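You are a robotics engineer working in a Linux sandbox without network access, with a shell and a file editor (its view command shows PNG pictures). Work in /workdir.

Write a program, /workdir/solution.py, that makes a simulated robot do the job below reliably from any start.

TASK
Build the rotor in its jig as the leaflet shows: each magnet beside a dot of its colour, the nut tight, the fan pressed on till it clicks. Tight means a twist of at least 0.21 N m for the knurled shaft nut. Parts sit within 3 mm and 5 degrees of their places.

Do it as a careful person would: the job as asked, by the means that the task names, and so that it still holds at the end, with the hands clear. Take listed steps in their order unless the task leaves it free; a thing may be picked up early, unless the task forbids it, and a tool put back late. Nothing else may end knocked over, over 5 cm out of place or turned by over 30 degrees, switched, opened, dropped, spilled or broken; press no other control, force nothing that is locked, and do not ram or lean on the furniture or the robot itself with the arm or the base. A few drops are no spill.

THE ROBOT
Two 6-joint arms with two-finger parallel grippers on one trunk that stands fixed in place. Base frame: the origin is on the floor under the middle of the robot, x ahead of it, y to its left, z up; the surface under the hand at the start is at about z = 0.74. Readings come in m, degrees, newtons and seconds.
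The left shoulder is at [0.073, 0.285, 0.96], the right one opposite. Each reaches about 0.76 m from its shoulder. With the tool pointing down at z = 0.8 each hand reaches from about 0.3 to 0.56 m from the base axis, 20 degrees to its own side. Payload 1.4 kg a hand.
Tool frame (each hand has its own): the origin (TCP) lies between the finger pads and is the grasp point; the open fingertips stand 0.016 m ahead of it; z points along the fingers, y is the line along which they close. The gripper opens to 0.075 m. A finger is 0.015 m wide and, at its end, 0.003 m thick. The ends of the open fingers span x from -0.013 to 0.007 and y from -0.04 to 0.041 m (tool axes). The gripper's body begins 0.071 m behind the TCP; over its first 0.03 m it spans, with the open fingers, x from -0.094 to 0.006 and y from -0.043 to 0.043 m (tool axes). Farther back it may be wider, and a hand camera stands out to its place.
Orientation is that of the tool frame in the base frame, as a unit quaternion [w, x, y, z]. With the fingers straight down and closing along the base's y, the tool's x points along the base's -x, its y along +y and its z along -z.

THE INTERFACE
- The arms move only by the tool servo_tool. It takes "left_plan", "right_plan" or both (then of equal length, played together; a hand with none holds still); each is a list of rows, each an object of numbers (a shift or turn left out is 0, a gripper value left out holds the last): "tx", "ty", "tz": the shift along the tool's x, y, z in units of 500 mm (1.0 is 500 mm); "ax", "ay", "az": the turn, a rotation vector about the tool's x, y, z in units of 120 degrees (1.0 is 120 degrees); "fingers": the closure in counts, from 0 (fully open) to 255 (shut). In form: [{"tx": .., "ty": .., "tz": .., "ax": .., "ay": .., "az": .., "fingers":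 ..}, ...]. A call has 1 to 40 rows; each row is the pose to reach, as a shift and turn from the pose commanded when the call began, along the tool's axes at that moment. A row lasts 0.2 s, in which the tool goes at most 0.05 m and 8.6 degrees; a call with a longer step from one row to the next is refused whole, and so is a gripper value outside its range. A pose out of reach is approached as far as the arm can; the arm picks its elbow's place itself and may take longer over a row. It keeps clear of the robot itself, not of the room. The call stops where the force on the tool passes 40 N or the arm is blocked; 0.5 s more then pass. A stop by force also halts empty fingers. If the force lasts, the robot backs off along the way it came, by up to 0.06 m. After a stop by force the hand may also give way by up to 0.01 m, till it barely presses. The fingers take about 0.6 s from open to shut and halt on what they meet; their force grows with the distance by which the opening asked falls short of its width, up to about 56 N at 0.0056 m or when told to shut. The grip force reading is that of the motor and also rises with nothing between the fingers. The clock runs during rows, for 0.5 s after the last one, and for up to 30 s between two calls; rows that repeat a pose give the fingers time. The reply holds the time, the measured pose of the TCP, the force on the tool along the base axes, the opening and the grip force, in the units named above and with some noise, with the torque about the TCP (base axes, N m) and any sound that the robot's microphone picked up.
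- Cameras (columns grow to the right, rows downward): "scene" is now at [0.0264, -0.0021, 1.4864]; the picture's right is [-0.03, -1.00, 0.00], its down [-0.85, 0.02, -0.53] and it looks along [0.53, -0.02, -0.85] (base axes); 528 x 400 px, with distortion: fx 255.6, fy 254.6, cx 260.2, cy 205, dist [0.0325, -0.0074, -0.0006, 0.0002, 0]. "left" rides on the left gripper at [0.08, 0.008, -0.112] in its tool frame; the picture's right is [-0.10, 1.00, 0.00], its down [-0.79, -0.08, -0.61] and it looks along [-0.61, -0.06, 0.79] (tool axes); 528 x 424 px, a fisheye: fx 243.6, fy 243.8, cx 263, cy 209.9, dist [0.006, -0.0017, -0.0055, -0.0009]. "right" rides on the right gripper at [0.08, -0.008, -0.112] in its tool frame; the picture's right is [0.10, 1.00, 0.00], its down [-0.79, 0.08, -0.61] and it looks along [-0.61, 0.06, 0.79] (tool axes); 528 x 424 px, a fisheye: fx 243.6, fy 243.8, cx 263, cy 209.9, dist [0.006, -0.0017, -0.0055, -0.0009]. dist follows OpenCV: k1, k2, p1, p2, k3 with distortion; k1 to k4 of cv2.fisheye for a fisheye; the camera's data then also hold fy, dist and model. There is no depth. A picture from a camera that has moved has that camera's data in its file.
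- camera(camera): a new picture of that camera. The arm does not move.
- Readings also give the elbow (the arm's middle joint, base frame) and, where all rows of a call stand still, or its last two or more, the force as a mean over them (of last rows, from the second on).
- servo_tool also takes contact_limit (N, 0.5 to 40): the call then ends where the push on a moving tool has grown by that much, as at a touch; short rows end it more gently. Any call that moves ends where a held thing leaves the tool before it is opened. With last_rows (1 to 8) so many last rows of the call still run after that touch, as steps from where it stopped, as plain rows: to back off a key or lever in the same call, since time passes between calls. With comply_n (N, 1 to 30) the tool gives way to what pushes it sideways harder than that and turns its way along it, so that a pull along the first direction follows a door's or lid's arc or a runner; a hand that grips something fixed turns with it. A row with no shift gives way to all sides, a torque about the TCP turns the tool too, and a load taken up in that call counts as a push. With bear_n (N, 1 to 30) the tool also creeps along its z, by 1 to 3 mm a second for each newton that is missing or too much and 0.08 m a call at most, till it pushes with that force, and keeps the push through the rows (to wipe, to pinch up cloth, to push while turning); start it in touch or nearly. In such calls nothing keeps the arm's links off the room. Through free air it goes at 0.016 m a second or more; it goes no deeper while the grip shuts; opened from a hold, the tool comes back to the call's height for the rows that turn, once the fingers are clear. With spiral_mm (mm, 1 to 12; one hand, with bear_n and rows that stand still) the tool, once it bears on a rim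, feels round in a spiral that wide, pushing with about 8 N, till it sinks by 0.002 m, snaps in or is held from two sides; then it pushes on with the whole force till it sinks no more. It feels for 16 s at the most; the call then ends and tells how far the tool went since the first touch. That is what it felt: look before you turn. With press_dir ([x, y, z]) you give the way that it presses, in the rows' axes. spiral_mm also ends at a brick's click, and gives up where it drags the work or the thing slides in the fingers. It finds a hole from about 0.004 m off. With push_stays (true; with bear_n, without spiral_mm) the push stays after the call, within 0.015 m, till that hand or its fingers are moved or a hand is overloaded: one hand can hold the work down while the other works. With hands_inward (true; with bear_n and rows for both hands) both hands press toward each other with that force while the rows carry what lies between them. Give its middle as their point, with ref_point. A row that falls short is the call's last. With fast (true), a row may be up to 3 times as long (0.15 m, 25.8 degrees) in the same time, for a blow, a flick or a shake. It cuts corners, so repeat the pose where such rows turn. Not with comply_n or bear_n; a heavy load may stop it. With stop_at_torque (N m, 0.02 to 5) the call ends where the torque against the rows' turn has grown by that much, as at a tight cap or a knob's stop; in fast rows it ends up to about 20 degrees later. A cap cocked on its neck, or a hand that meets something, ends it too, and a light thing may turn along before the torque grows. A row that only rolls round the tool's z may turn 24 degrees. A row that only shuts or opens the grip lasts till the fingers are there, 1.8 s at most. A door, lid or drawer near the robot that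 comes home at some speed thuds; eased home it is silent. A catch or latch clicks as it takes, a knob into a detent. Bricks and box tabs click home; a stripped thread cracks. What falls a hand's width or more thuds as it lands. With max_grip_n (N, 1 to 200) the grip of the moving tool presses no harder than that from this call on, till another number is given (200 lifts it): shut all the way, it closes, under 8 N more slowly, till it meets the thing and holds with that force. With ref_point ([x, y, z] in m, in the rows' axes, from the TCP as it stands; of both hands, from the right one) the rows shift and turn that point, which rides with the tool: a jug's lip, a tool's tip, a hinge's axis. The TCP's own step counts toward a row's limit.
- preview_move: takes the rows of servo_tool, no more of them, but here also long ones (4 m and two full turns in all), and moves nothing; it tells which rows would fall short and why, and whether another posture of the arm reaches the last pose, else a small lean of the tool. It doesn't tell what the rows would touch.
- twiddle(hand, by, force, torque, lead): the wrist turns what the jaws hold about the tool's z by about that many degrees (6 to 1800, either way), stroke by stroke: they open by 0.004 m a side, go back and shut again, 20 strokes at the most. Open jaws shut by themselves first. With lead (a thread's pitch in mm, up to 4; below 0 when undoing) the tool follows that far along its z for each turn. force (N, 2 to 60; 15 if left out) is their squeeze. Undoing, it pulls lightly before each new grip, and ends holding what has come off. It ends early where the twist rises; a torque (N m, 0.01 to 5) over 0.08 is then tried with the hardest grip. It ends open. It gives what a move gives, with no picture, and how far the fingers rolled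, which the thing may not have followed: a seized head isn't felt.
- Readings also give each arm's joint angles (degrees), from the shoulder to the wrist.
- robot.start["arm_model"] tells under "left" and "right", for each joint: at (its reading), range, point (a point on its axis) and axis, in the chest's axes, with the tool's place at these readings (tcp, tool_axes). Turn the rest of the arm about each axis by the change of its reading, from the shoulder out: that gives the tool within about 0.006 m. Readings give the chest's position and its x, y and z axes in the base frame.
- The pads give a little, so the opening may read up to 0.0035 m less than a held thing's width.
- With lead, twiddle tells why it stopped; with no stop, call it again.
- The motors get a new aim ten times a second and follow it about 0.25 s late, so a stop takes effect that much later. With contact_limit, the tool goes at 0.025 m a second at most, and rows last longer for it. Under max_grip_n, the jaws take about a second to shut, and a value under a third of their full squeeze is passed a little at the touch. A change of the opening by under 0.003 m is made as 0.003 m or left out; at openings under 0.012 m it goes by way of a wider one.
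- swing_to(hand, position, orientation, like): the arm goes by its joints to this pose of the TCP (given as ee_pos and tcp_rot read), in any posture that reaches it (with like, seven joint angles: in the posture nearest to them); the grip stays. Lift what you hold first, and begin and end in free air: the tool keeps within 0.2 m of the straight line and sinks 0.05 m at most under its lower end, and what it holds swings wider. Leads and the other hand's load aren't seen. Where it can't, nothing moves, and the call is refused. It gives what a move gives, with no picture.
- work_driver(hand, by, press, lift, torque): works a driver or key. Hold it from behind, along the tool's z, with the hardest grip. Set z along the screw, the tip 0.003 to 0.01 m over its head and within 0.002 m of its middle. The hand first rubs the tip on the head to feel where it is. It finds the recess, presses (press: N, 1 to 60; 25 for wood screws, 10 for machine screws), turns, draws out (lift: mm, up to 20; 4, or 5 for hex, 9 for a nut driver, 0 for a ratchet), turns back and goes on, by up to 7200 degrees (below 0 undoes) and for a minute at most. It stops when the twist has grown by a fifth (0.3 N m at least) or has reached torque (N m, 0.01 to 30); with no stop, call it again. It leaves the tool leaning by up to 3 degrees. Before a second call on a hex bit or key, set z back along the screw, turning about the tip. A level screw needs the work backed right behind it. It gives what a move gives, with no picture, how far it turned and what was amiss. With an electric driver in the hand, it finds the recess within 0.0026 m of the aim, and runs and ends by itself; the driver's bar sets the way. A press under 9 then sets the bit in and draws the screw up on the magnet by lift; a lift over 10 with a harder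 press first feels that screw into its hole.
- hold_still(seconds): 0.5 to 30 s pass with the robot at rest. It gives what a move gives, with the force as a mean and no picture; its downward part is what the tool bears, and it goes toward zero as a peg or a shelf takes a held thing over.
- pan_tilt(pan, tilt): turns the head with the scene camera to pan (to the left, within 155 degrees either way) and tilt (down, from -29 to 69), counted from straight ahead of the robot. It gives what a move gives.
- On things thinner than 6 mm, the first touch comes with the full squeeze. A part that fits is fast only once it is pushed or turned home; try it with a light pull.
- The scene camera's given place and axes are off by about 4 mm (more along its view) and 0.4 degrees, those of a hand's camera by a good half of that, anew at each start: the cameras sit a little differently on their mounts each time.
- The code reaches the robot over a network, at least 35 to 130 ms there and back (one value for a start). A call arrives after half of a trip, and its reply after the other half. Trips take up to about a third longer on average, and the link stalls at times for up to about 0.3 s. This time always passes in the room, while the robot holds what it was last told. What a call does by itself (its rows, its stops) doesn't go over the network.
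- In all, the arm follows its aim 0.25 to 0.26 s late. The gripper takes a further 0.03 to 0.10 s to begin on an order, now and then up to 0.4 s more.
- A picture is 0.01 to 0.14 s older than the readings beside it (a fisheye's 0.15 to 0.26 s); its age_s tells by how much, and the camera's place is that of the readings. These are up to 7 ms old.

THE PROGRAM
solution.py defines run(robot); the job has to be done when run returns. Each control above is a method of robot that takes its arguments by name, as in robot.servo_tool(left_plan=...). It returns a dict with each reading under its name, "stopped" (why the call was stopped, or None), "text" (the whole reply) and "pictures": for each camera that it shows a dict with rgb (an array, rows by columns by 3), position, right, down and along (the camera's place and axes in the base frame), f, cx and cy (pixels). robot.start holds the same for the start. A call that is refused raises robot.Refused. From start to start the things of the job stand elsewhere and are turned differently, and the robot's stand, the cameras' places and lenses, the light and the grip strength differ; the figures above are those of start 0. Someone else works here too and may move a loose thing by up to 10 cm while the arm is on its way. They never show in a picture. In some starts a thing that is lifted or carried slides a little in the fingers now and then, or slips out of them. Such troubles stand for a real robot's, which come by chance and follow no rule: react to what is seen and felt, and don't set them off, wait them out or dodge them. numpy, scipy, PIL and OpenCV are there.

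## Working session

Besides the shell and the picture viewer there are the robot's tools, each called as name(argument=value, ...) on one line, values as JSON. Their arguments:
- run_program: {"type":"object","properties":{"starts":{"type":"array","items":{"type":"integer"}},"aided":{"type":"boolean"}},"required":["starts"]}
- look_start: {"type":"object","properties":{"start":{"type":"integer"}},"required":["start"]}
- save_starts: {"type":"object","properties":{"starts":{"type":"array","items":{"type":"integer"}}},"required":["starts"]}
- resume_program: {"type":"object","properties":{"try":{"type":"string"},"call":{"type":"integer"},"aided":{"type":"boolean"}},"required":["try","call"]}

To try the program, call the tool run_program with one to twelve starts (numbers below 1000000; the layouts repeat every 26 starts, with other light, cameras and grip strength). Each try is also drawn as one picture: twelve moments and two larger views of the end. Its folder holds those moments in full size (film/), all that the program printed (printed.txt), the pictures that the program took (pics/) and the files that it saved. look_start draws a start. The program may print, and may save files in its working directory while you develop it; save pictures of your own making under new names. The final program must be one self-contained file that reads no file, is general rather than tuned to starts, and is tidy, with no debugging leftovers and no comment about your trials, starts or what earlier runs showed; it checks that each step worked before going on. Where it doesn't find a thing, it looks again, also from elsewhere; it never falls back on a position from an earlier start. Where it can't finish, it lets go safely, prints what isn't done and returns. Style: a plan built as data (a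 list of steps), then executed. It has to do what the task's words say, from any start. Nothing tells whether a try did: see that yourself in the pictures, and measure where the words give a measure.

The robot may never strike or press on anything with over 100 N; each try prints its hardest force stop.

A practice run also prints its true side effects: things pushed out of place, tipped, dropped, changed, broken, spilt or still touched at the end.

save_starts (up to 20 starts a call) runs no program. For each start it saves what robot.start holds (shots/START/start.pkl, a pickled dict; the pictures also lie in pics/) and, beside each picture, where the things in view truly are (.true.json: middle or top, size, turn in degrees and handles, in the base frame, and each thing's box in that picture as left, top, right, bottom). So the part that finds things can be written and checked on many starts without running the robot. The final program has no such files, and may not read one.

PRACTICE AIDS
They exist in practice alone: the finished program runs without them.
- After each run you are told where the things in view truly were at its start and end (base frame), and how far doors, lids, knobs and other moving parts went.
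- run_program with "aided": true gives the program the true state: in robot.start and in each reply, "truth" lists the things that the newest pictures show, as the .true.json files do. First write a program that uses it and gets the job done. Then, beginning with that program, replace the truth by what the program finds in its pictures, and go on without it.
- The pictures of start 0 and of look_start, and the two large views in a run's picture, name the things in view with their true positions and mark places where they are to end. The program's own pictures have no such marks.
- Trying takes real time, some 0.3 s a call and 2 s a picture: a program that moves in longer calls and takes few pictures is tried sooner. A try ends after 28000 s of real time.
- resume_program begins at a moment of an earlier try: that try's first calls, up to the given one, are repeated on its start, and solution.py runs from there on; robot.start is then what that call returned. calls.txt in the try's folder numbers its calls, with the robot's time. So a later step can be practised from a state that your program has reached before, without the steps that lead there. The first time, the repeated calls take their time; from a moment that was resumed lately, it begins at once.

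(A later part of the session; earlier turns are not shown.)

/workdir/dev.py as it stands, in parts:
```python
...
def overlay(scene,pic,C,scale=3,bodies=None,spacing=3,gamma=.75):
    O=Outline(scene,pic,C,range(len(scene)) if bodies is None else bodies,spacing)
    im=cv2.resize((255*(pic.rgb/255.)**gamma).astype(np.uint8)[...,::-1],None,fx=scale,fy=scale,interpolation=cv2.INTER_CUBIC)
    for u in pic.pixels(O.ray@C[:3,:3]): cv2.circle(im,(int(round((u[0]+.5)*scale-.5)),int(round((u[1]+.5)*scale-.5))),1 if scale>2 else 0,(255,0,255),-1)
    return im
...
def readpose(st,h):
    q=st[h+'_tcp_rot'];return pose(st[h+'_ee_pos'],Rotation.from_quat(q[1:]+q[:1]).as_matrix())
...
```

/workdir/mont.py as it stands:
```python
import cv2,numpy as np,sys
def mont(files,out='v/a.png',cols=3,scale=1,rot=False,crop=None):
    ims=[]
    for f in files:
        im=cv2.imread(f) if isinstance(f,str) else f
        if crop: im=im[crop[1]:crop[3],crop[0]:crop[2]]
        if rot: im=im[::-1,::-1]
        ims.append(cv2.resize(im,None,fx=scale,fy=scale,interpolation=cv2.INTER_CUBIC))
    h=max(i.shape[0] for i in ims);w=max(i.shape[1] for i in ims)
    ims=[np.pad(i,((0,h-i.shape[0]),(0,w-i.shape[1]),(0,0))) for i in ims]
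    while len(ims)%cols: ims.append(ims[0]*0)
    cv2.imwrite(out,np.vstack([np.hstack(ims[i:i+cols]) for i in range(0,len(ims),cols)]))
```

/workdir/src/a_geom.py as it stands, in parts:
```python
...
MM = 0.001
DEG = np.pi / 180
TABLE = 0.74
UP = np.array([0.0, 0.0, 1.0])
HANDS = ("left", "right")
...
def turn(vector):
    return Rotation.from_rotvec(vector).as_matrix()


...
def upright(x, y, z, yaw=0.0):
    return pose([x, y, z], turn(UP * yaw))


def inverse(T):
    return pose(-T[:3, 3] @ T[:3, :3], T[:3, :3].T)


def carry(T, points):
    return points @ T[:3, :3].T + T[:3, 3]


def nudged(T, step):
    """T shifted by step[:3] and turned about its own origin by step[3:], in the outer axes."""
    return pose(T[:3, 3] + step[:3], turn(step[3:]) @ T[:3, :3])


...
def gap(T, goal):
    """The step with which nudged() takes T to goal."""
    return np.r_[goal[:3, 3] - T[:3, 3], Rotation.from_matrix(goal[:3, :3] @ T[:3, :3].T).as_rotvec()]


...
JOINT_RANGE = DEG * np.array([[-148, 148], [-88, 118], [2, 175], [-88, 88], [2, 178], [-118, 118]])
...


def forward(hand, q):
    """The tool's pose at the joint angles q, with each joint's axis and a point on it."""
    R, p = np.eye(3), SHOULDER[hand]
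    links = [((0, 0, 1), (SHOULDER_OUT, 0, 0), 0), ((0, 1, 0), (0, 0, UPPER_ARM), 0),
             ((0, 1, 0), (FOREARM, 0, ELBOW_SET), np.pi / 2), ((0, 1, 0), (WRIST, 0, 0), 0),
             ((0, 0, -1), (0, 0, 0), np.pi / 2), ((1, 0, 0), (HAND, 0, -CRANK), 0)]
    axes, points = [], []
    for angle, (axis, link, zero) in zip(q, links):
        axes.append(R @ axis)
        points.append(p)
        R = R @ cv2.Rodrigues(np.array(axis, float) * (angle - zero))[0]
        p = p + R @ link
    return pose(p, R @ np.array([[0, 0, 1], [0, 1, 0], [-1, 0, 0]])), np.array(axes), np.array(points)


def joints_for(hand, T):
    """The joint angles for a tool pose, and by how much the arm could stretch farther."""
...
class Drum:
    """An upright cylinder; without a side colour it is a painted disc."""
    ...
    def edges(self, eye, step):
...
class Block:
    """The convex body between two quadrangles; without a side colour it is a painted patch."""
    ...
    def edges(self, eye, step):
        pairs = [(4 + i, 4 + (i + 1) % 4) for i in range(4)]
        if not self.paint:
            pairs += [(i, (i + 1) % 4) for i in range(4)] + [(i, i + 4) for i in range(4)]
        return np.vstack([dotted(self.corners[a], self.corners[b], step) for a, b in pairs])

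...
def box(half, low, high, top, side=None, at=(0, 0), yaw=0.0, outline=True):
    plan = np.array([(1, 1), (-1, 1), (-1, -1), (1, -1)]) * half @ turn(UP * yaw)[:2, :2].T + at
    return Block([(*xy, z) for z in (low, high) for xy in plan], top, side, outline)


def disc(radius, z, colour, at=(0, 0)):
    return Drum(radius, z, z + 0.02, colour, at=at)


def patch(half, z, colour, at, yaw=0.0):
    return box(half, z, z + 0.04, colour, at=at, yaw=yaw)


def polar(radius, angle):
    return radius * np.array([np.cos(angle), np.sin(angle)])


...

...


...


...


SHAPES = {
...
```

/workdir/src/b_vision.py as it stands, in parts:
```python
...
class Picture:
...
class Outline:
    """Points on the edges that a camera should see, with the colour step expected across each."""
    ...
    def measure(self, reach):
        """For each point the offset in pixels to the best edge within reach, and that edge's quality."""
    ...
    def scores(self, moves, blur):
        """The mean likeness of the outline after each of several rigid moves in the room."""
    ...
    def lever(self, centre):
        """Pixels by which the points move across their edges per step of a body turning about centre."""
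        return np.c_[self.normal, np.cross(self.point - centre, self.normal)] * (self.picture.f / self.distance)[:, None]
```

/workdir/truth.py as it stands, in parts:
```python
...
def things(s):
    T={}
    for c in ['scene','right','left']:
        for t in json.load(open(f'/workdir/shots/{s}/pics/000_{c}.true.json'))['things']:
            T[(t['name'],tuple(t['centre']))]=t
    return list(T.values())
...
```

View /workdir/v/a.png

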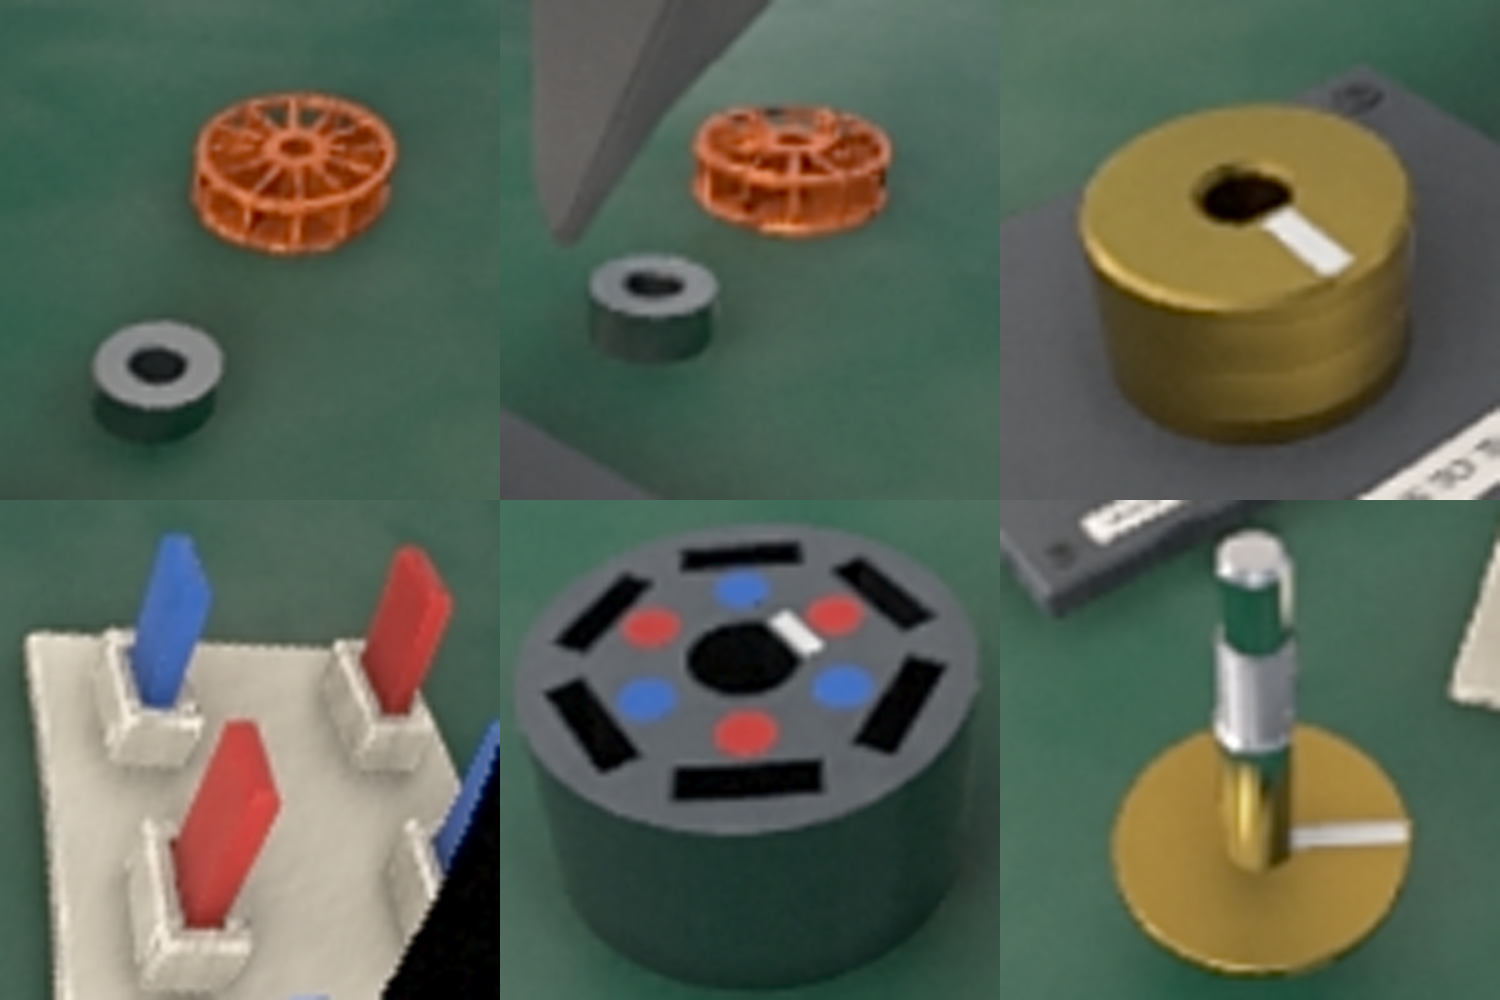

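```bash
cd /workdir; python3 - <<'E'
s=open('/workdir/src/a_geom.py').read()
a=s.index('CAMERA_AXES = {');b=s.index('def forward')
s=s[:a]+'''MOUNT = {"left": pose([0.0795, 0.0078, -0.1117], turn([-0.4962, -0.5476, 1.6017])),
         "right": pose([0.0795, -0.0078, -0.1126], turn([-0.5334, -0.4835, 1.4152]))}


'''+s[b:]
s+='''

# ---------------------------------------------------------------- the things; a white mark lies on a thing's -x

SLOT_RADIUS, DOT_RADIUS = 20.7, 12.6
SLOTS = [np.pi + k * np.pi / 3 for k in range(6)]
POCKETS = [(x, y) for y in (-24, 24) for x in (-47, 0, 47)]
POCKET_FLOOR = 5 * MM


def core_shapes(dots):
    shapes = [Drum(28, 0, 32, "iron", "iron side"), disc(6.4, 32, "hole"), patch((1.7, 4), 32, "white", (-7.3, 0))]
    for angle, colour in zip(SLOTS, dots):
        shapes += [patch((2.85, 8.55), 32, "hole", polar(SLOT_RADIUS, angle), angle),
                   disc(3.5, 32, colour, polar(DOT_RADIUS, angle))]
    return shapes


def finger_shapes(side):
    """A finger whose pad lies in y = 0, as slices of (z, front x, back x, thickness)."""
    slices = [(15.6, 5.9, -3.7, 2.8), (7.5, 6.5, -12, 4), (-4.5, 7, -20.7, 5.2), (-18.5, 7.6, -29.3, 8.4),
              (-32.5, 8.2, -46, 14), (-46.5, 8.8, -64, 19), (-60, 10, -94, 27)]
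    rings = [[(front, 0, z), (front, side * thick, z), (back, side * thick * 0.6, z), (back, 0, z)]
             for z, front, back, thick in slices]
    return [Block(rings[i + 1] + rings[i], "finger", "finger", outline=i < 4) for i in range(len(rings) - 1)]


SHAPES = {
    "jig": [box((49.8, 60), 0, 10.6, "plate", "plate side"), Drum(21.5, 10.6, 37.5, "brass", "brass side"),
            disc(6.2, 37.5, "hole"), patch((7.8, 2.2), 37.5, "white", (-13.2, 0)),
            patch((4.75, 40.7), 10.6, "white", (-37.1, 0))],
    "stand": [box((35, 35), 0, 6.5, "ivory", "ivory side"), Drum(15.7, 6.5, 28, "ivory", "ivory side"),
              disc(6.5, 28, "hole")],
    "holder": [box((72, 42), 0, 4.5, "ivory", "ivory side")]
    + [box((11, 5.5), 4.5, 15, "ivory", "ivory side", at, outline=False) for at in POCKETS],
    "shaft": [Drum(27, 32, 36.5, "brass", "brass side"), Drum(6, 0, 32, "chrome", "chrome", outline=False),
              Drum(6, 36.5, 73, "brass", "brass", outline=False), Drum(6, 73, 96, "thread", "thread"),
              Drum(4.8, 96, 114, "thread", "chrome"), patch((9.8, 2.05), 36.5, "white", (-16.6, 0))],
    "core": core_shapes(["red", "blue"] * 3),
    "red": [box((2.5, 8), 0, 32, "red", "red")],
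    "blue": [box((2.5, 8), 0, 32, "blue", "blue")],
    "ring": [Drum(27, 0, 3.7, "brass", "brass side"), Drum(14, 3.7, 13, "brass", "brass side"), disc(6.6, 13, "hole")],
    "nut": [Drum(14, 0, 12, "steel", "steel side"), disc(6.2, 12, "hole")],
    "fan": [Drum(27, 0, 15, "orange", "orange")],
    "leaflet": [Block([(x + lean, y, z) for lean, z in ((0, 0), (75, 265))
                       for x, y in ((0, -210), (0, 210), (6, 210), (6, -210))], "white", "white", outline=False)],
}
FINGERS = {side: finger_shapes(side) for side in (1, -1)}
PALM = [box((54, 46), -95, -55, "finger", "finger", (-42, 0), outline=False),
        Drum(32, -210, -95, "finger", "finger", (-44, 0), outline=False)]
'''
open('/workdir/src/a_geom.py','w').write(s)
E
cat > src/c_world.py <<'E'


# ---------------------------------------------------------------- what is known about the room

def spread(x, y, z, tip_x, tip_y, yaw):
    """Standard deviations of a pose, given in mm and degrees."""
    return np.r_[np.array([x, y, z]) * MM, np.array([tip_x, tip_y, yaw]) * DEG]


PLAY = DEG * np.array([0.1, 0.1, 0.12, 0.15, 0.15, 0.15])
CREEP = spread(0.05, 0.05, 0.02, 0.02, 0.02, 0.1)
FAIR_SHARE = 0.45


class Thing:
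    """A rigid thing, whose pose is counted from the base or from the hand that holds it."""

    def __init__(self, kind, states):
        self.kind, self.shapes, self.states = kind, SHAPES[kind], states
        self.base, self.hand = np.eye(4), None


class World:
    """A Kalman filter over the errors of the joints and cameras and over the poses of all things."""

    def __init__(self):
        self.mean, self.cover, self.things = np.zeros(0), np.zeros((0, 0)), []
        self.offset = {hand: self.allot([2 * DEG] * 6) for hand in HANDS}
        self.sag = {hand: self.allot([0, 3 * DEG, 3 * DEG, 3 * DEG, 0, 0] + np.full(6, 1e-4)) for hand in HANDS}
        self.play = {hand: self.allot(PLAY) for hand in HANDS}
        self.mount = {hand: self.allot(spread(2, 1.5, 2.5, 0.2, 0.2, 0.2)) for hand in HANDS}
        self.head = self.allot(spread(3, 3, 4, 0.3, 0.3, 0.3))
        self.joints, self.width = {}, {}

    def allot(self, sigma):
        first = len(self.mean)
        self.mean = np.r_[self.mean, np.zeros(6)]
        self.cover = np.pad(self.cover, (0, 6))
        self.cover[first:, first:] = np.diag(np.square(sigma))
        return slice(first, first + 6)

    def add(self, kind, T, sigma):
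        self.things.append(Thing(kind, self.allot(sigma)))
        self.things[-1].base = T
        return self.things[-1]

    def put(self, thing, T, sigma, hand=None):
        """Forget where a thing was: it is now at T, and rides with hand if one is named."""
        thing.hand, thing.base = hand, inverse(self.tool(hand)) @ T if hand else T
        self.mean[thing.states], self.cover[thing.states], self.cover[:, thing.states] = 0, 0, 0
        self.cover[thing.states, thing.states] = np.diag(np.square(sigma))

    def loosen(self, states, sigma):
        self.cover[states, states] += np.diag(np.square(sigma))

    def note(self, hand, reading):
        """Take in a new reading of the tool's pose; the play of a joint is forgotten as it turns."""
        q = joints_for(hand, reading)[0]
        travel = np.abs(q - self.joints.get(hand, q))
        kept = np.exp(-(travel + 0.3 * travel.mean()) / (8 * DEG))
        play = self.play[hand]
        self.mean[play] *= kept
        self.cover[play] *= kept[:, None]
        self.cover[:, play] *= kept
        self.loosen(play, PLAY * np.sqrt(1 - kept ** 2))
        self.joints[hand] = q

    def slope(self, hand, q):
        """How the true joint angles exceed the read ones, per unit of each state."""
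        T, axes, points = forward(hand, q)
        weight = np.cross(carry(T, np.array([-0.044, 0, -0.11])) - points, -UP)
        out = np.zeros((6, len(self.mean)))
        out[:, self.offset[hand]] = out[:, self.play[hand]] = np.eye(6)
        out[:, self.sag[hand]] = np.diag((weight * axes).sum(1))
        return out

    def reading_for(self, hand, T):
        """The pose that the arm reads when its tool truly is at T."""
        q = joints_for(hand, T)[0]
        return forward(hand, q - self.slope(hand, q) @ self.mean)[0]

    def place(self, hand, base, states, x):
        """The pose of something at the states x, and its steps per unit of each state."""
        T, J, axes = base if states is None else nudged(base, x[states]), np.zeros((6, len(x))), np.eye(3)
        if hand:
            slope = self.slope(hand, self.joints[hand])
            tool, joint_axes, points = forward(hand, self.joints[hand] + slope @ x)
            T, axes = tool @ T, tool[:3, :3]
            J = np.c_[np.cross(joint_axes, T[:3, 3] - points), joint_axes].T @ slope
        if states is not None:
            J[:, states] = np.kron(np.eye(2), axes)
        return T, J

    def tool(self, hand):
        return self.place(hand, np.eye(4), None, self.mean)[0]

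    def pose(self, thing):
        return self.place(thing.hand, thing.base, thing.states, self.mean)[0]

    def camera(self, name, picture, x):
        if name == "scene":
            return self.place(None, picture.told, self.head, x)
        return self.place(name, MOUNT[name], self.mount[name], x)

    def bodies(self, x):
        """Shapes, pose and steps of all things, and then of each hand's two fingers and palm."""
        out = [(thing.shapes, *self.place(thing.hand, thing.base, thing.states, x)) for thing in self.things]
        for hand in HANDS:
            for shapes, side in ((FINGERS[1], 1), (FINGERS[-1], -1), (PALM, 0)):
                out.append((shapes, *self.place(hand, pose([0, side * self.width[hand] / 2, 0]), None, x)))
        return out

    def scene(self):
        return [body[:2] for body in self.bodies(self.mean)]

    def outline(self, name, picture, chosen, x):
        """The outline of the chosen bodies, and the pixels by which it moves per unit of each state."""
        bodies, (camera, steps) = self.bodies(x), self.camera(name, picture, x)
        outline = Outline([body[:2] for body in bodies], picture, camera, chosen)
        J = -outline.lever(camera[:3, 3]) @ steps
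        for k in chosen:
            mine = outline.body == k
            J[mine] += outline.lever(bodies[k][1][:3, 3])[mine] @ bodies[k][2]
        return outline, J

    def search(self, name, picture, chosen, x, cover):
        """Draw likely states at random, ever nearer the best so far, till the outline lies on edges."""
        outline, J = self.outline(name, picture, chosen, x)
        if len(J) < 12:
            return x
        values, vectors = np.linalg.eigh(cover)
        root = vectors * np.sqrt(np.maximum(values, 0))
        _, pixels, ways = np.linalg.svd(J @ root / np.sqrt(len(J)), full_matrices=False)
        root, pixels = root @ ways[:6].T, pixels[:6]
        width, random = 1.3 * pixels, np.random.default_rng(0)
        bodies, (camera, steps) = self.bodies(x), self.camera(name, picture, x)
        centre, own = bodies[chosen[0]][1][:3, 3], bodies[chosen[0]][2] * (len(chosen) == 1)
        relative = own - np.r_[steps[:3] + np.cross(steps[3:].T, centre - camera[:3, 3]).T, steps[3:]]
        best = np.zeros((1, 6))
        while width[0] > 1.2:
            draws = np.repeat(best, 3000 // len(best) if width[0] > 6 else 600 // len(best), 0)
            draws[1:] += random.normal(size=draws[1:].shape) * width / pixels
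            step = draws @ (relative @ root).T
            pivot = camera[:3, 3] if len(chosen) > 1 else centre
            moves = np.tile(np.eye(4), (len(step), 1, 1))
            moves[:, :3, :3] = turn(step[:, 3:])
            moves[:, :3, 3] = step[:, :3] + np.cross(step[:, 3:], pivot - centre) + pivot - moves[:, :3, :3] @ pivot
            score = outline.scores(moves, np.clip(width[0] / 5, 0.8, 3)) - 0.002 * (draws ** 2).sum(1)
            best, width = draws[np.argsort(-score)[:6]], np.minimum(width, width[0] / 3.5)
        return x + root @ best[0]

    def refine(self, name, picture, chosen, x, reaches):
        """Fit the states to the edges near the outline; gives them, their covariance and each body's share met."""
        prior = np.linalg.inv(self.cover)
        for reach in reaches:
            outline, J = self.outline(name, picture, chosen, x)
            if not len(J):
                return self.mean, self.cover, {}
            offset, quality = outline.measure(reach)
            count = np.bincount(outline.body)[outline.body]
            trust, step = (quality > 0.15) / (0.3 + count / 150), np.zeros(len(x))
            for scale in (1.0, 0.5, 0.25, 0.25):
                weight = trust / (1 + ((offset - J @ step) / (scale * reach)) ** 2)
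                info = prior + J.T @ (J * weight[:, None])
                step = np.linalg.solve(info, J.T @ (weight * offset) + prior @ (self.mean - x))
            x = x + step
        met = (quality > 0.15) & (np.abs(offset - J @ step) < 0.9)
        shares = {k: met[outline.body == k].mean() for k in chosen if (outline.body == k).sum() >= 10}
        return x, np.linalg.inv(info), shares

    def observe(self, name, picture, fingers=False):
        """Learn from a picture. Gives, for each thing in view, the share of its outline that was met."""
        if name != "scene":
            self.note(name, picture.told @ inverse(MOUNT[name]))
        for thing in self.things:
            self.loosen(thing.states, CREEP)
        eye = self.camera(name, picture, self.mean)[0][:3, 3]
        near = [k for k, thing in enumerate(self.things) if thing.kind != "leaflet"
                and np.linalg.norm(self.pose(thing)[:3, 3] - eye) < (1.5 if name == "scene" else 0.5)]
        steady = sorted((k for k in near if not self.things[k].hand), key=lambda k: self.things[k].kind != "jig")
        x = self.search(name, picture, steady, self.mean, self.cover) if len(steady) > 1 else self.mean
        for k in near:
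            own = np.zeros_like(self.cover)
            states = self.things[k].states
            own[states, states] = self.cover[states, states]
            if np.trace(own[states, states][:3, :3]) > (0.8 * MM) ** 2 or self.things[k].hand:
                x = self.search(name, picture, [k], x, own)
        if fingers:
            first = len(self.things) + 3 * HANDS.index(name)
            near += [first, first + 1]
        x, cover, shares = self.refine(name, picture, near, x, (8, 5, 3, 2) if fingers else (4, 3, 2))
        good = [k for k in shares if shares[k] > FAIR_SHARE]
        if len(good) < len(shares):
            x, cover, _ = self.refine(name, picture, good, x, (2,))
        self.mean, self.cover = x, (cover + cover.T) / 2
        for thing in self.things:
            thing.base, self.mean[thing.states] = nudged(thing.base, x[thing.states]), 0
        return {self.things[k]: share for k, share in shares.items() if k < len(self.things)}
E
cat >> dev.py <<'E'
KIND={'collared shaft':'shaft','slotted core':'core','brass end ring':'ring','knurled shaft nut':'nut','cooling fan':'fan','magnet holder':'holder','shaft holder':'stand','red magnet':'red','blue magnet':'blue'}
def truthposes(T):
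    out=[]
    for t in T:
        k=KIND.get(t['name'])
        if k: out.append((k,upright(*t['centre'][:2],t['foot_top_z'][0],(t['yaw']+(0 if k=='holder' else 90))*DEG)))
    return out
STAND={6:(.655,.19),10:(.605,.24),14:(.555,.14)}
def layout(s):
    import truth
    L=truthposes(truth.things(s%26))
    if not any(k=='stand' for k,T in L): L.append(('stand',upright(*STAND[s%26],TABLE)))
    S=[T for k,T in L if k=='stand'][0]
    return [('jig',upright(S[0,3]-.07,S[1,3]-.14,TABLE))]+L
def mmdeg(v): return np.asarray(v)*[1e3,1e3,1e3,1/DEG,1/DEG,1/DEG]
def show(w,name,pic,scale=3,**k):
    im=overlay(w.scene(),pic,w.camera(name,pic,w.mean)[0],scale,**k)
    return im if name=='scene' else im[::-1,::-1]
E
cat > t3.py <<'E'
from dev import *
m,R=pickle.load(open('runs/008_start6/data.pkl','rb'))
w=World();rng=np.random.default_rng(1);L=layout(6)
for k,T in L: w.add(k,nudged(T,rng.normal(size=6)*spread(2,2,0,0,0,1)),spread(3,3,.1,.1,.1,3))
ims=[]
for i in [1,6]+list(range(11,55)):
    tag,c,p,st=R[i];pic=Picture(p)
    for h in HANDS: w.note(h,readpose(st,h));w.width[h]=st[h+'_width']
    C0=w.camera(c,pic,w.mean)[0];t=time.time()
    sh=w.observe(c,pic,fingers=i in (1,6,11,33))
    print(i,c[0],'%.2f'%(time.time()-t),mmdeg(gap(C0,w.camera(c,pic,w.mean)[0])),' '.join(f'{k.kind[:2]}{int(v*100)}' for k,v in sh.items()))
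    if i in (11,33): ims.append(show(w,c,pic)[400:])
for (k,T),t in zip(L,w.things): print(k,mmdeg(gap(T,w.pose(t))),mmdeg(np.sqrt(np.diag(w.cover)[t.states])))
for h in HANDS: print(w.mean[w.offset[h]]/DEG,w.mean[w.sag[h]]/DEG,mmdeg(w.mean[w.mount[h]]))
mont(ims,cols=1)
E
python3 t3.py
```

```text
1 r 0.04 [ 0.44 -2.15  0.99 -0.07  0.08 -0.01] 
6 l 0.06 [-6.67  0.12  5.17  1.31  0.48 -1.61] ri90
11 r 1.09 [-3.88  3.66  1.19 -1.1  -1.07  0.46] ji92 sh75 co75 re77 bl92 re62 bl77 nu93 fa95 ho100 st95Traceback (most recent call last):
  File "/workdir/t3.py", line 12, in <module>
    if i in (11,33): ims.append(show(w,c,pic)[400:])
                                ~~~~^^^^^^^^^
  File "/workdir/dev.py", line 31, in show
    im=overlay(w.scene(),pic,w.camera(name,pic,w.mean)[0],scale,**k)
  File "/workdir/dev.py", line 8, in overlay
    O=Outline(scene,pic,C,range(len(scene)) if bodies is None else bodies,spacing)
  File "/workdir/src/b_vision.py", line 81, in __init__
    e = np.vstack([shape.edges(local, step) for shape in shapes if shape.outline])
    return _nx.concatenate(arrs, 0, dtype=dtype, casting=casting)
           ~~~~~~~~~~~~~~~^^^^^^^^^^^^^^^^^^^^^^^^^^^^^^^^^^^^^^^
ValueError: need at least one array to concatenate
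```

```bash
cd /workdir; sed -i 's/O=Outline(scene,pic,C,range(len(scene)) if bodies is None else bodies,spacing)/O=Outline(scene,pic,C,[k for k in range(len(scene)) if any(s.outline for s in scene[k][0])] if bodies is None else bodies,spacing)/' dev.py; python3 t3.py
```

```text
1 r 0.05 [ 0.44 -2.15  0.99 -0.07  0.08 -0.01] 
6 l 0.07 [-6.67  0.12  5.17  1.31  0.48 -1.61] ri90
11 r 1.40 [-3.88  3.66  1.19 -1.1  -1.07  0.46] ji92 sh75 co75 re77 bl92 re62 bl77 nu93 fa95 ho100 st95
12 r 0.21 [-0.87 -2.44 -0.82 -0.11 -0.46 -0.01] ji88 sh75 ri100 bl100 re100 bl100 nu93 fa96 ho100 st97
13 r 0.18 [ 2.46 -3.38 -1.6   0.22 -0.29 -0.03] ji93 sh67 ri90 nu86 st95
14 r 0.22 [-0.96 -0.18  0.44 -0.1   0.07 -0.46] ji95 sh65 ri86 re71 bl80 bl88 re80 bl75 nu97 fa100 ho100 st93
15 r 0.21 [-0.76  1.03  0.31 -0.02  0.14  0.24] ji84 sh75 co60 ri94 nu93 fa100 st91
16 r 0.21 [ 0.51 -0.17 -0.32 -0.11  0.01 -0.46] ji96 sh70 ri100 bl76 nu93 fa100 ho100 st96
17 r 0.22 [ 1.07 -0.8  -1.2  -0.08  0.17  0.03] ji89 sh72 co51 ri100 nu97 fa96 st97
18 r 0.26 [-0.79  0.62 -0.   -0.09 -0.1   0.35] ji91 sh70 co65 bl76 re63 bl100 re86 bl72 nu96 fa100 ho100 st94
19 r 0.20 [-0.19 -0.19  0.36 -0.12 -0.09 -0.27] ji97 sh66 ri100 bl88 re75 nu96 fa96 ho100 st93
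20 r 0.20 [-0.26  0.67 -0.97 -0.01  0.09  0.09] ji96 sh68 ri100 bl70 re100 nu93 fa100 ho100 st94
21 r 0.24 [-0.65  0.81  0.72 -0.01  0.06  0.03] ji88 sh77 co74 ri96 re81 bl83 nu96 fa100 ho100 st97
22 r 0.22 [-0.75 -0.19 -0.58 -0.42  0.33 -0.3 ] ji89 sh63 ri80 re52 bl84 bl70 re68 nu94 ho100 st91
23 r 0.22 [-1.2   1.19 -0.43 -0.11  0.25  0.07] ji92 sh69 ri94 bl95 re76 bl82 nu94 fa96 ho100 st91
24 r 0.22 [-0.42  0.16  0.11 -0.25  0.08 -0.34] ji94 sh62 ri79 re91 bl90 re86 nu94 fa100 ho100 st97
25 r 0.19 [-0.03  0.38  0.05 -0.1   0.05  0.05] ji97 sh61 ri82 re100 bl94 re100 nu91 ho100 st94
26 r 0.21 [-0.3  -0.05  0.95  0.03  0.09 -0.35] ji81 sh65 ri80 re82 bl76 re65 bl73 nu95 ho100 st91
27 r 0.21 [-0.75  0.62  0.   -0.18  0.07  0.21] ji89 sh72 ri100 re100 bl85 nu100 fa100 ho100 st97
28 r 0.24 [ 1.09 -0.8   0.76 -0.02 -0.12 -0.24] ji88 sh73 co69 ri100 re75 re85 bl82 nu96 fa95 ho100 st97
29 r 0.23 [ 0.22 -0.14  0.24  0.02 -0.02  0.  ] ji87 sh88 co78 bl75 nu100 fa100 ho100 st91
30 r 0.22 [-0.57 -0.03 -0.73 -0.21  0.17 -0.29] ji80 sh61 re60 bl80 re82 bl80 re66 bl87 nu97 ho98 st88
31 r 0.21 [-0.12  1.21  0.18 -0.12  0.04  0.11] ji90 sh64 ri100 bl81 nu100 fa100 ho100 st92
32 r 0.27 [-0.64  0.59 -0.26 -0.26 -0.    0.19] ji91 sh69 co69 bl76 re60 bl90 re89 bl94 nu96 fa100 ho98 st90
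33 l 0.49 [ 2.61 -8.94 -6.41  0.11 -0.88 -1.  ] ji86 re93 bl93 re100 bl93 re87 bl85 nu96 fa100 ho100 st100
34 l 0.21 [ 0.14  0.64 -0.77  0.06  0.05  0.08] ji86 re88 bl93 re80 bl80 re72 bl75 nu92 fa95 ho100 st98
35 l 0.22 [-1.84  1.95 -0.07 -0.08 -0.08 -0.02] ji93 sh58 bl94 re86 bl90 re89 bl83 nu92 fa95 ho96 st95
36 l 0.22 [-0.4  -0.81 -0.85 -0.22  0.01 -0.09] ji85 co84 ri95 re50 re68 bl60 nu96 fa100 ho97 st97
37 l 0.22 [ 0.85  1.1  -1.13 -0.08 -0.04  0.24] ji91 sh60 re100 bl86 re100 bl94 re93 bl83 nu92 fa100 ho100 st98
38 l 0.22 [ 0.02 -0.74  0.55  0.08  0.05 -0.28] ji92 sh75 re100 bl87 re100 bl89 re73 bl83 nu92 fa94 ho100 st100
39 l 0.19 [ 0.29 -0.58 -0.13  0.06 -0.   -0.22] ji95 sh78 ri94 re65 re84 bl94 nu92 fa100 ho100 st94
40 l 0.17 [ 0.86 -0.55  0.1  -0.19 -0.12  0.23] ji89 sh77 co82 ri100 re42 re72 bl84 nu96 fa95 ho98 st97
41 l 0.15 [ 0.21 -0.15 -0.92 -0.01  0.03  0.15] ji85 co86 bl84 re82 re72 bl63 nu96 fa100 ho96 st100
42 l 0.23 [ 0.02 -0.82 -0.76 -0.09 -0.13 -0.03] ji87 sh78 co69 ri97 re100 bl81 nu93 fa96 ho100 st94
43 l 0.17 [-0.22 -0.05 -0.42 -0.04 -0.01  0.26] ji91 sh60 re92 bl91 re91 bl100 re93 bl92 nu100 fa94 ho100 st100
44 l 0.19 [-0.94 -0.32 -0.53  0.    0.08  0.02] ji87 sh66 re100 bl85 re100 bl100 re93 bl83 nu92 fa94 ho96 st95
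45 l 0.20 [-0.04 -0.81  0.14 -0.12 -0.09 -0.05] ji89 co86 bl66 re73 bl71 re65 bl83 nu100 fa100 ho96 st97
46 l 0.17 [ 0.59  1.24  0.21 -0.15 -0.03  0.21] ji82 sh68 re86 bl91 re100 bl100 re93 bl100 nu96 fa95 ho96 st100
47 l 0.16 [ 0.29  0.85  0.03  0.1   0.03 -0.1 ] ji96 sh71 re82 bl94 re81 bl76 re77 bl66 nu96 fa100 ho98 st98
48 l 0.14 [-0.05  0.76  0.19 -0.1  -0.02  0.27] ji88 sh54 re93 bl100 re100 bl94 re93 bl100 nu96 fa100 ho96 st100
49 l 0.15 [ 0.14  1.57 -0.67 -0.22  0.1   0.12] ji88 sh53 re100 bl91 re100 bl100 re100 bl100 nu88 fa100 ho90 st92
50 l 0.10 [ 0.5  -0.65  0.38 -0.05 -0.01 -0.23] ji80 sh57 re100 bl91 re91 bl93 re100 bl91 nu92 fa100 ho95
51 l 0.17 [-0.14 -1.22  0.07 -0.19 -0.02 -0.08] ji86 re100 bl88 re93 bl95 re83 bl84 nu96 fa95 ho100 st100
52 l 0.19 [-0.09 -1.05 -1.14  0.23 -0.03 -0.22] ji93 sh71 co54 re90 bl79 re70 bl90 re94 bl88 nu92 fa91 ho100 st92
53 l 0.19 [ 1.08  0.16  0.3  -0.08 -0.05  0.17] ji90 sh81 co79 bl63 re47 re85 bl68 nu96 fa100 ho100 st97
54 l 0.15 [ 0.17  0.51  0.4  -0.03 -0.06  0.11] ji83 bl93 re94 bl86 re65 bl70 nu100 fa96 ho100 st100
jig [ 1.42 -1.83  0.13  0.    0.24 -0.08] [0.42 0.61 0.11 0.1  0.1  0.21]
shaft [ 1.75 -0.98  0.78  0.21  0.06 -1.39] [0.45 0.55 0.13 0.1  0.09 0.7 ]
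core [ 1.62 -1.85 -0.08  0.02  0.06 -0.02] [0.8  0.82 0.16 0.16 0.16 0.73]
ring [ 1.4   0.02 -0.09  0.07  0.02  1.  ] [0.64 0.63 0.16 0.16 0.16 3.08]
red [ 1.09 -0.99 -0.12 -0.   -0.02 -0.55] [0.44 0.55 0.14 0.17 0.16 0.69]
blue [ 1.49 -1.24 -0.15 -0.01  0.02 -0.46] [0.45 0.55 0.14 0.17 0.16 0.58]
red [ 1.04 -1.12  0.05 -0.02  0.04  1.02] [0.48 0.57 0.14 0.17 0.16 0.6 ]
blue [ 1.08 -1.08 -0.39 -0.01  0.04 -0.48] [0.42 0.54 0.13 0.16 0.16 0.55]
red [ 1.43 -1.16 -0.41  0.02  0.01 -0.94] [0.43 0.55 0.13 0.16 0.16 0.51]
blue [ 1.02 -1.36 -0.32 -0.    0.02 -0.32] [0.46 0.57 0.13 0.16 0.16 0.54]
nut [ 0.59 -2.42 -0.18  0.03  0.12 -0.48] [0.48 0.66 0.13 0.16 0.16 3.08]
fan [ 0.48 -2.19  0.41 -0.16 -0.09 -0.34] [0.58 0.71 0.14 0.16 0.16 3.08]
holder [ 1.16 -1.8   0.5  -0.19  0.29 -0.76] [0.44 0.55 0.11 0.12 0.12 0.18]
stand [ 1.88 -2.   -0.15  0.19 -0.34 -0.28] [0.54 0.69 0.14 0.13 0.13 0.28]
[-0.82 -1.54  0.81 -1.88 -0.97  2.52] [ 0.    2.29 -0.77  3.53  0.   -0.  ] [ 1.52  0.81 -2.92 -0.29 -0.05  0.25]
[ 0.36 -0.2  -0.04 -1.02  1.2  -0.45] [0.   0.12 1.54 0.06 0.   0.  ] [-0.14 -0.97 -2.94  0.5  -0.22 -0.12]
```

View /workdir/v/a.png

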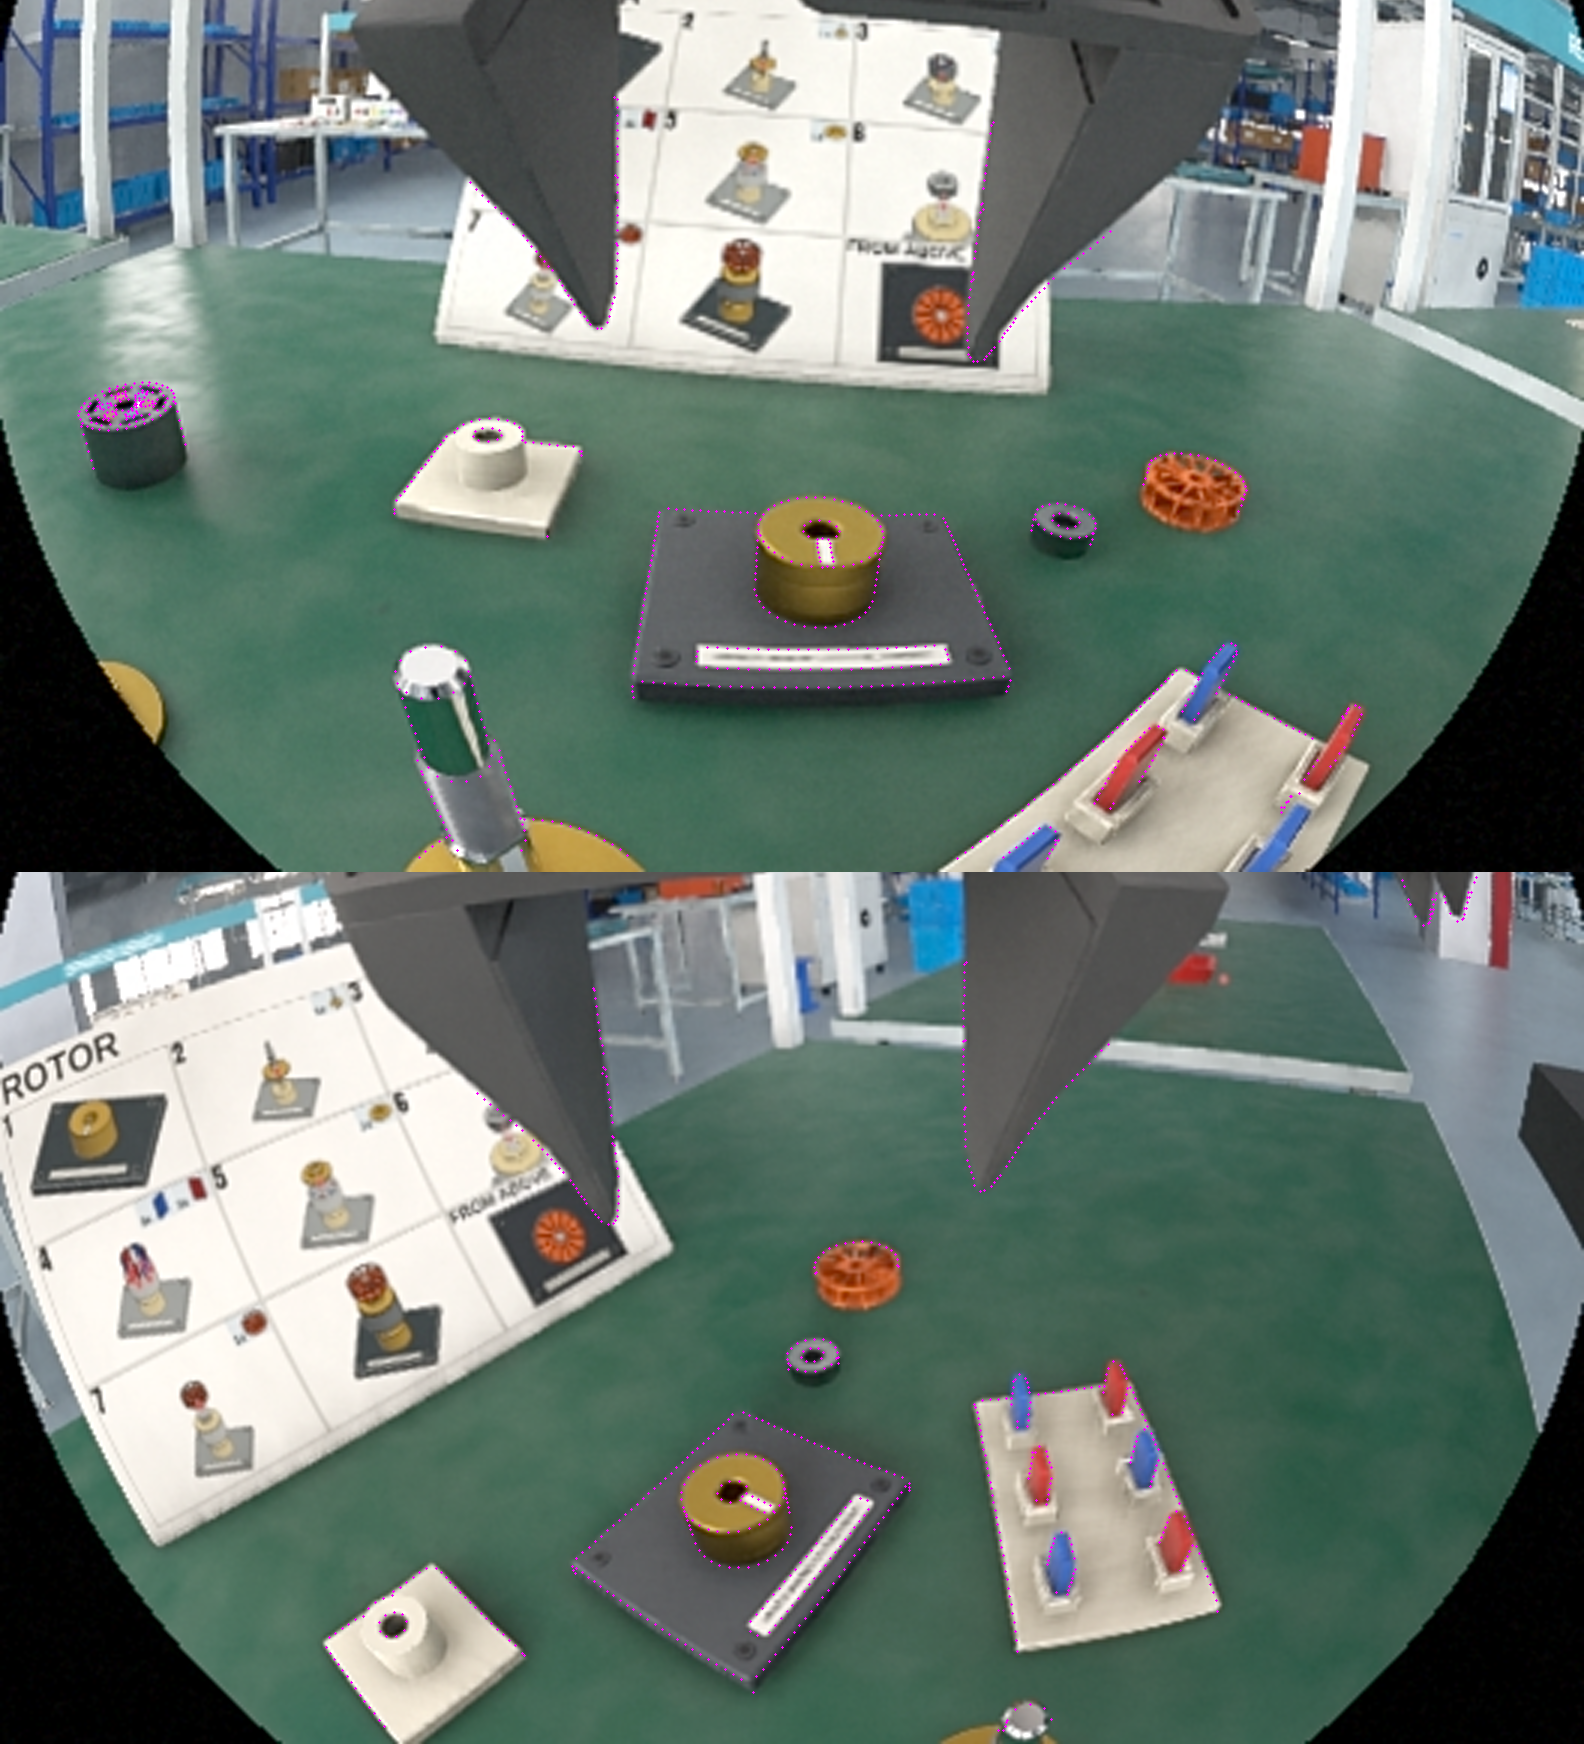

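```bash
cd /workdir; df -h . | tail -1; ls runs/008_start6/pics | head -6; ls runs/008_start6/pics | wc -l; du -sh runs/008_start6/*; cat runs/008_start6/pics/$(ls runs/008_start6/pics | grep json | sed -n 20p); echo; head -8 runs/008_start6/calls.txt | cut -c1-250; python3 - <<'E'
import pickle
m,R=pickle.load(open('runs/008_start6/data.pkl','rb'))
print(R[12][3]); print({k:v for k,v in R[12][2].items() if k!='rgb'})
E
```

```text
/dev/vda        252G  1.7G   80G   2% /
000_left.json
000_left.png
000_right.json
000_right.png
000_scene.json
000_scene.png
130
4.0K	runs/008_start6/calls.txt
40M	runs/008_start6/data.pkl
2.9M	runs/008_start6/film
1.5M	runs/008_start6/film.png
20M	runs/008_start6/pics
0	runs/008_start6/printed.txt
8.0K	runs/008_start6/solution.py
{"position": [0.4239, -0.0641, 0.9969], "right": [-0.6483, 0.7599, -0.0469], "down": [0.296, 0.3084, 0.9041], "along": [0.7015, 0.5722, -0.4248], "f": 243.6, "cx": 263.0, "cy": 209.9, "fy": 243.8, "dist": [0.006, -0.0017, -0.0055, -0.0009], "model": "fisheye", "age_s": 0.226}
1 1.0 s swing_to
2 2.7 s swing_to
3 3.7 s camera
4 4.8 s hold_still
5 5.6 s servo_tool
6 6.6 s camera
7 7.7 s hold_still
8 8.8 s servo_tool
{'stopped': None, 'text': 'time: 45.2\nleft_ee_pos: [0.2484, 0.4998, 0.9695]\nleft_tcp_rot: [0.079, -0.339, 0.937, 0.03]\nleft_force: [0.5, 0.7, 0.0]\nleft_mean force: [0.46, 0.44, 0.26]\nleft_torque: [-0.02, 0.01, 0.02]\nleft_width: 0.075\nleft_gripper_force: 0.1\nleft_joint angles: [-46.2, 1.2, 0.0, 104.9, 64.3, 89.0, -6.3]\nleft_elbow: [0.078, 0.3181, 1.2241]\nright_ee_pos: [0.4716, 0.0048, 0.9307]\nright_tcp_rot: [0.374, -0.124, 0.918, 0.048]\nright_force: [1.6, 1.1, -1.0]\nright_mean force: [2.23, 2.31, 0.1]\nright_torque: [-0.04, 0.01, -0.06]\nright_width: 0.075\nright_gripper_force: 0.0\nright_joint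 angles: [40.7, 27.2, 0.0, 90.1, 21.4, 107.7, 18.6]\nright_elbow: [0.1671, -0.208, 1.1951]\nchest position: [0.0001, -0.0001, 0.9599]\nchest axes: [[1.0, 0.0, 0.0], [0.0, 1.0, 0.0], [0.0, 0.0, 1.0]]\nhead pan, tilt: [8.9, 56.5]', 'time': 45.2, 'left_ee_pos': [0.2484, 0.4998, 0.9695], 'left_tcp_rot': [0.079, -0.339, 0.937, 0.03], 'left_force': [0.5, 0.7, 0.0], 'left_mean force': [0.46, 0.44, 0.26], 'left_torque': [-0.02, 0.01, 0.02], 'left_width': 0.075, 'left_gripper_force': 0.1, 'left_joint angles': [-46.2, 1.2, 0.0, 104.9, 64.3, 89.0, -6.3], 'left_elbow': [0.078, 0.3181, 1.2241], 'right_ee_pos': [0.4716, 0.0048, 0.9307], 'right_tcp_rot': [0.374, -0.124, 0.918, 0.048], 'right_force': [1.6, 1.1, -1.0], 'right_mean force': [2.23, 2.31, 0.1], 'right_torque': [-0.04, 0.01, -0.06], 'right_width': 0.075, 'right_gripper_force': 0.0, 'right_joint angles': [40.7, 27.2, 0.0, 90.1, 21.4, 107.7, 18.6], 'right_elbow': [0.1671, -0.208, 1.1951], 'chest position': [0.0001, -0.0001, 0.9599], 'chest axes': [[1.0, 0.0, 0.0], [0.0, 1.0, 0.0], [0.0, 0.0, 1.0]], 'head pan, tilt': [8.9, 56.5]}
{'position': array([ 0.3431, -0.0377,  0.9557]), 'right': array([-0.3284,  0.9417, -0.0742]), 'down': array([0.1093, 0.1158, 0.9872]), 'along': array([ 0.9382,  0.3161, -0.141 ]), 'f': 243.6, 'cx': 263.0, 'cy': 209.9, 'fy': 243.8, 'dist': array([ 0.006 , -0.0017, -0.0055, -0.0009]), 'model': 'fisheye', 'age_s': 0.205}
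```

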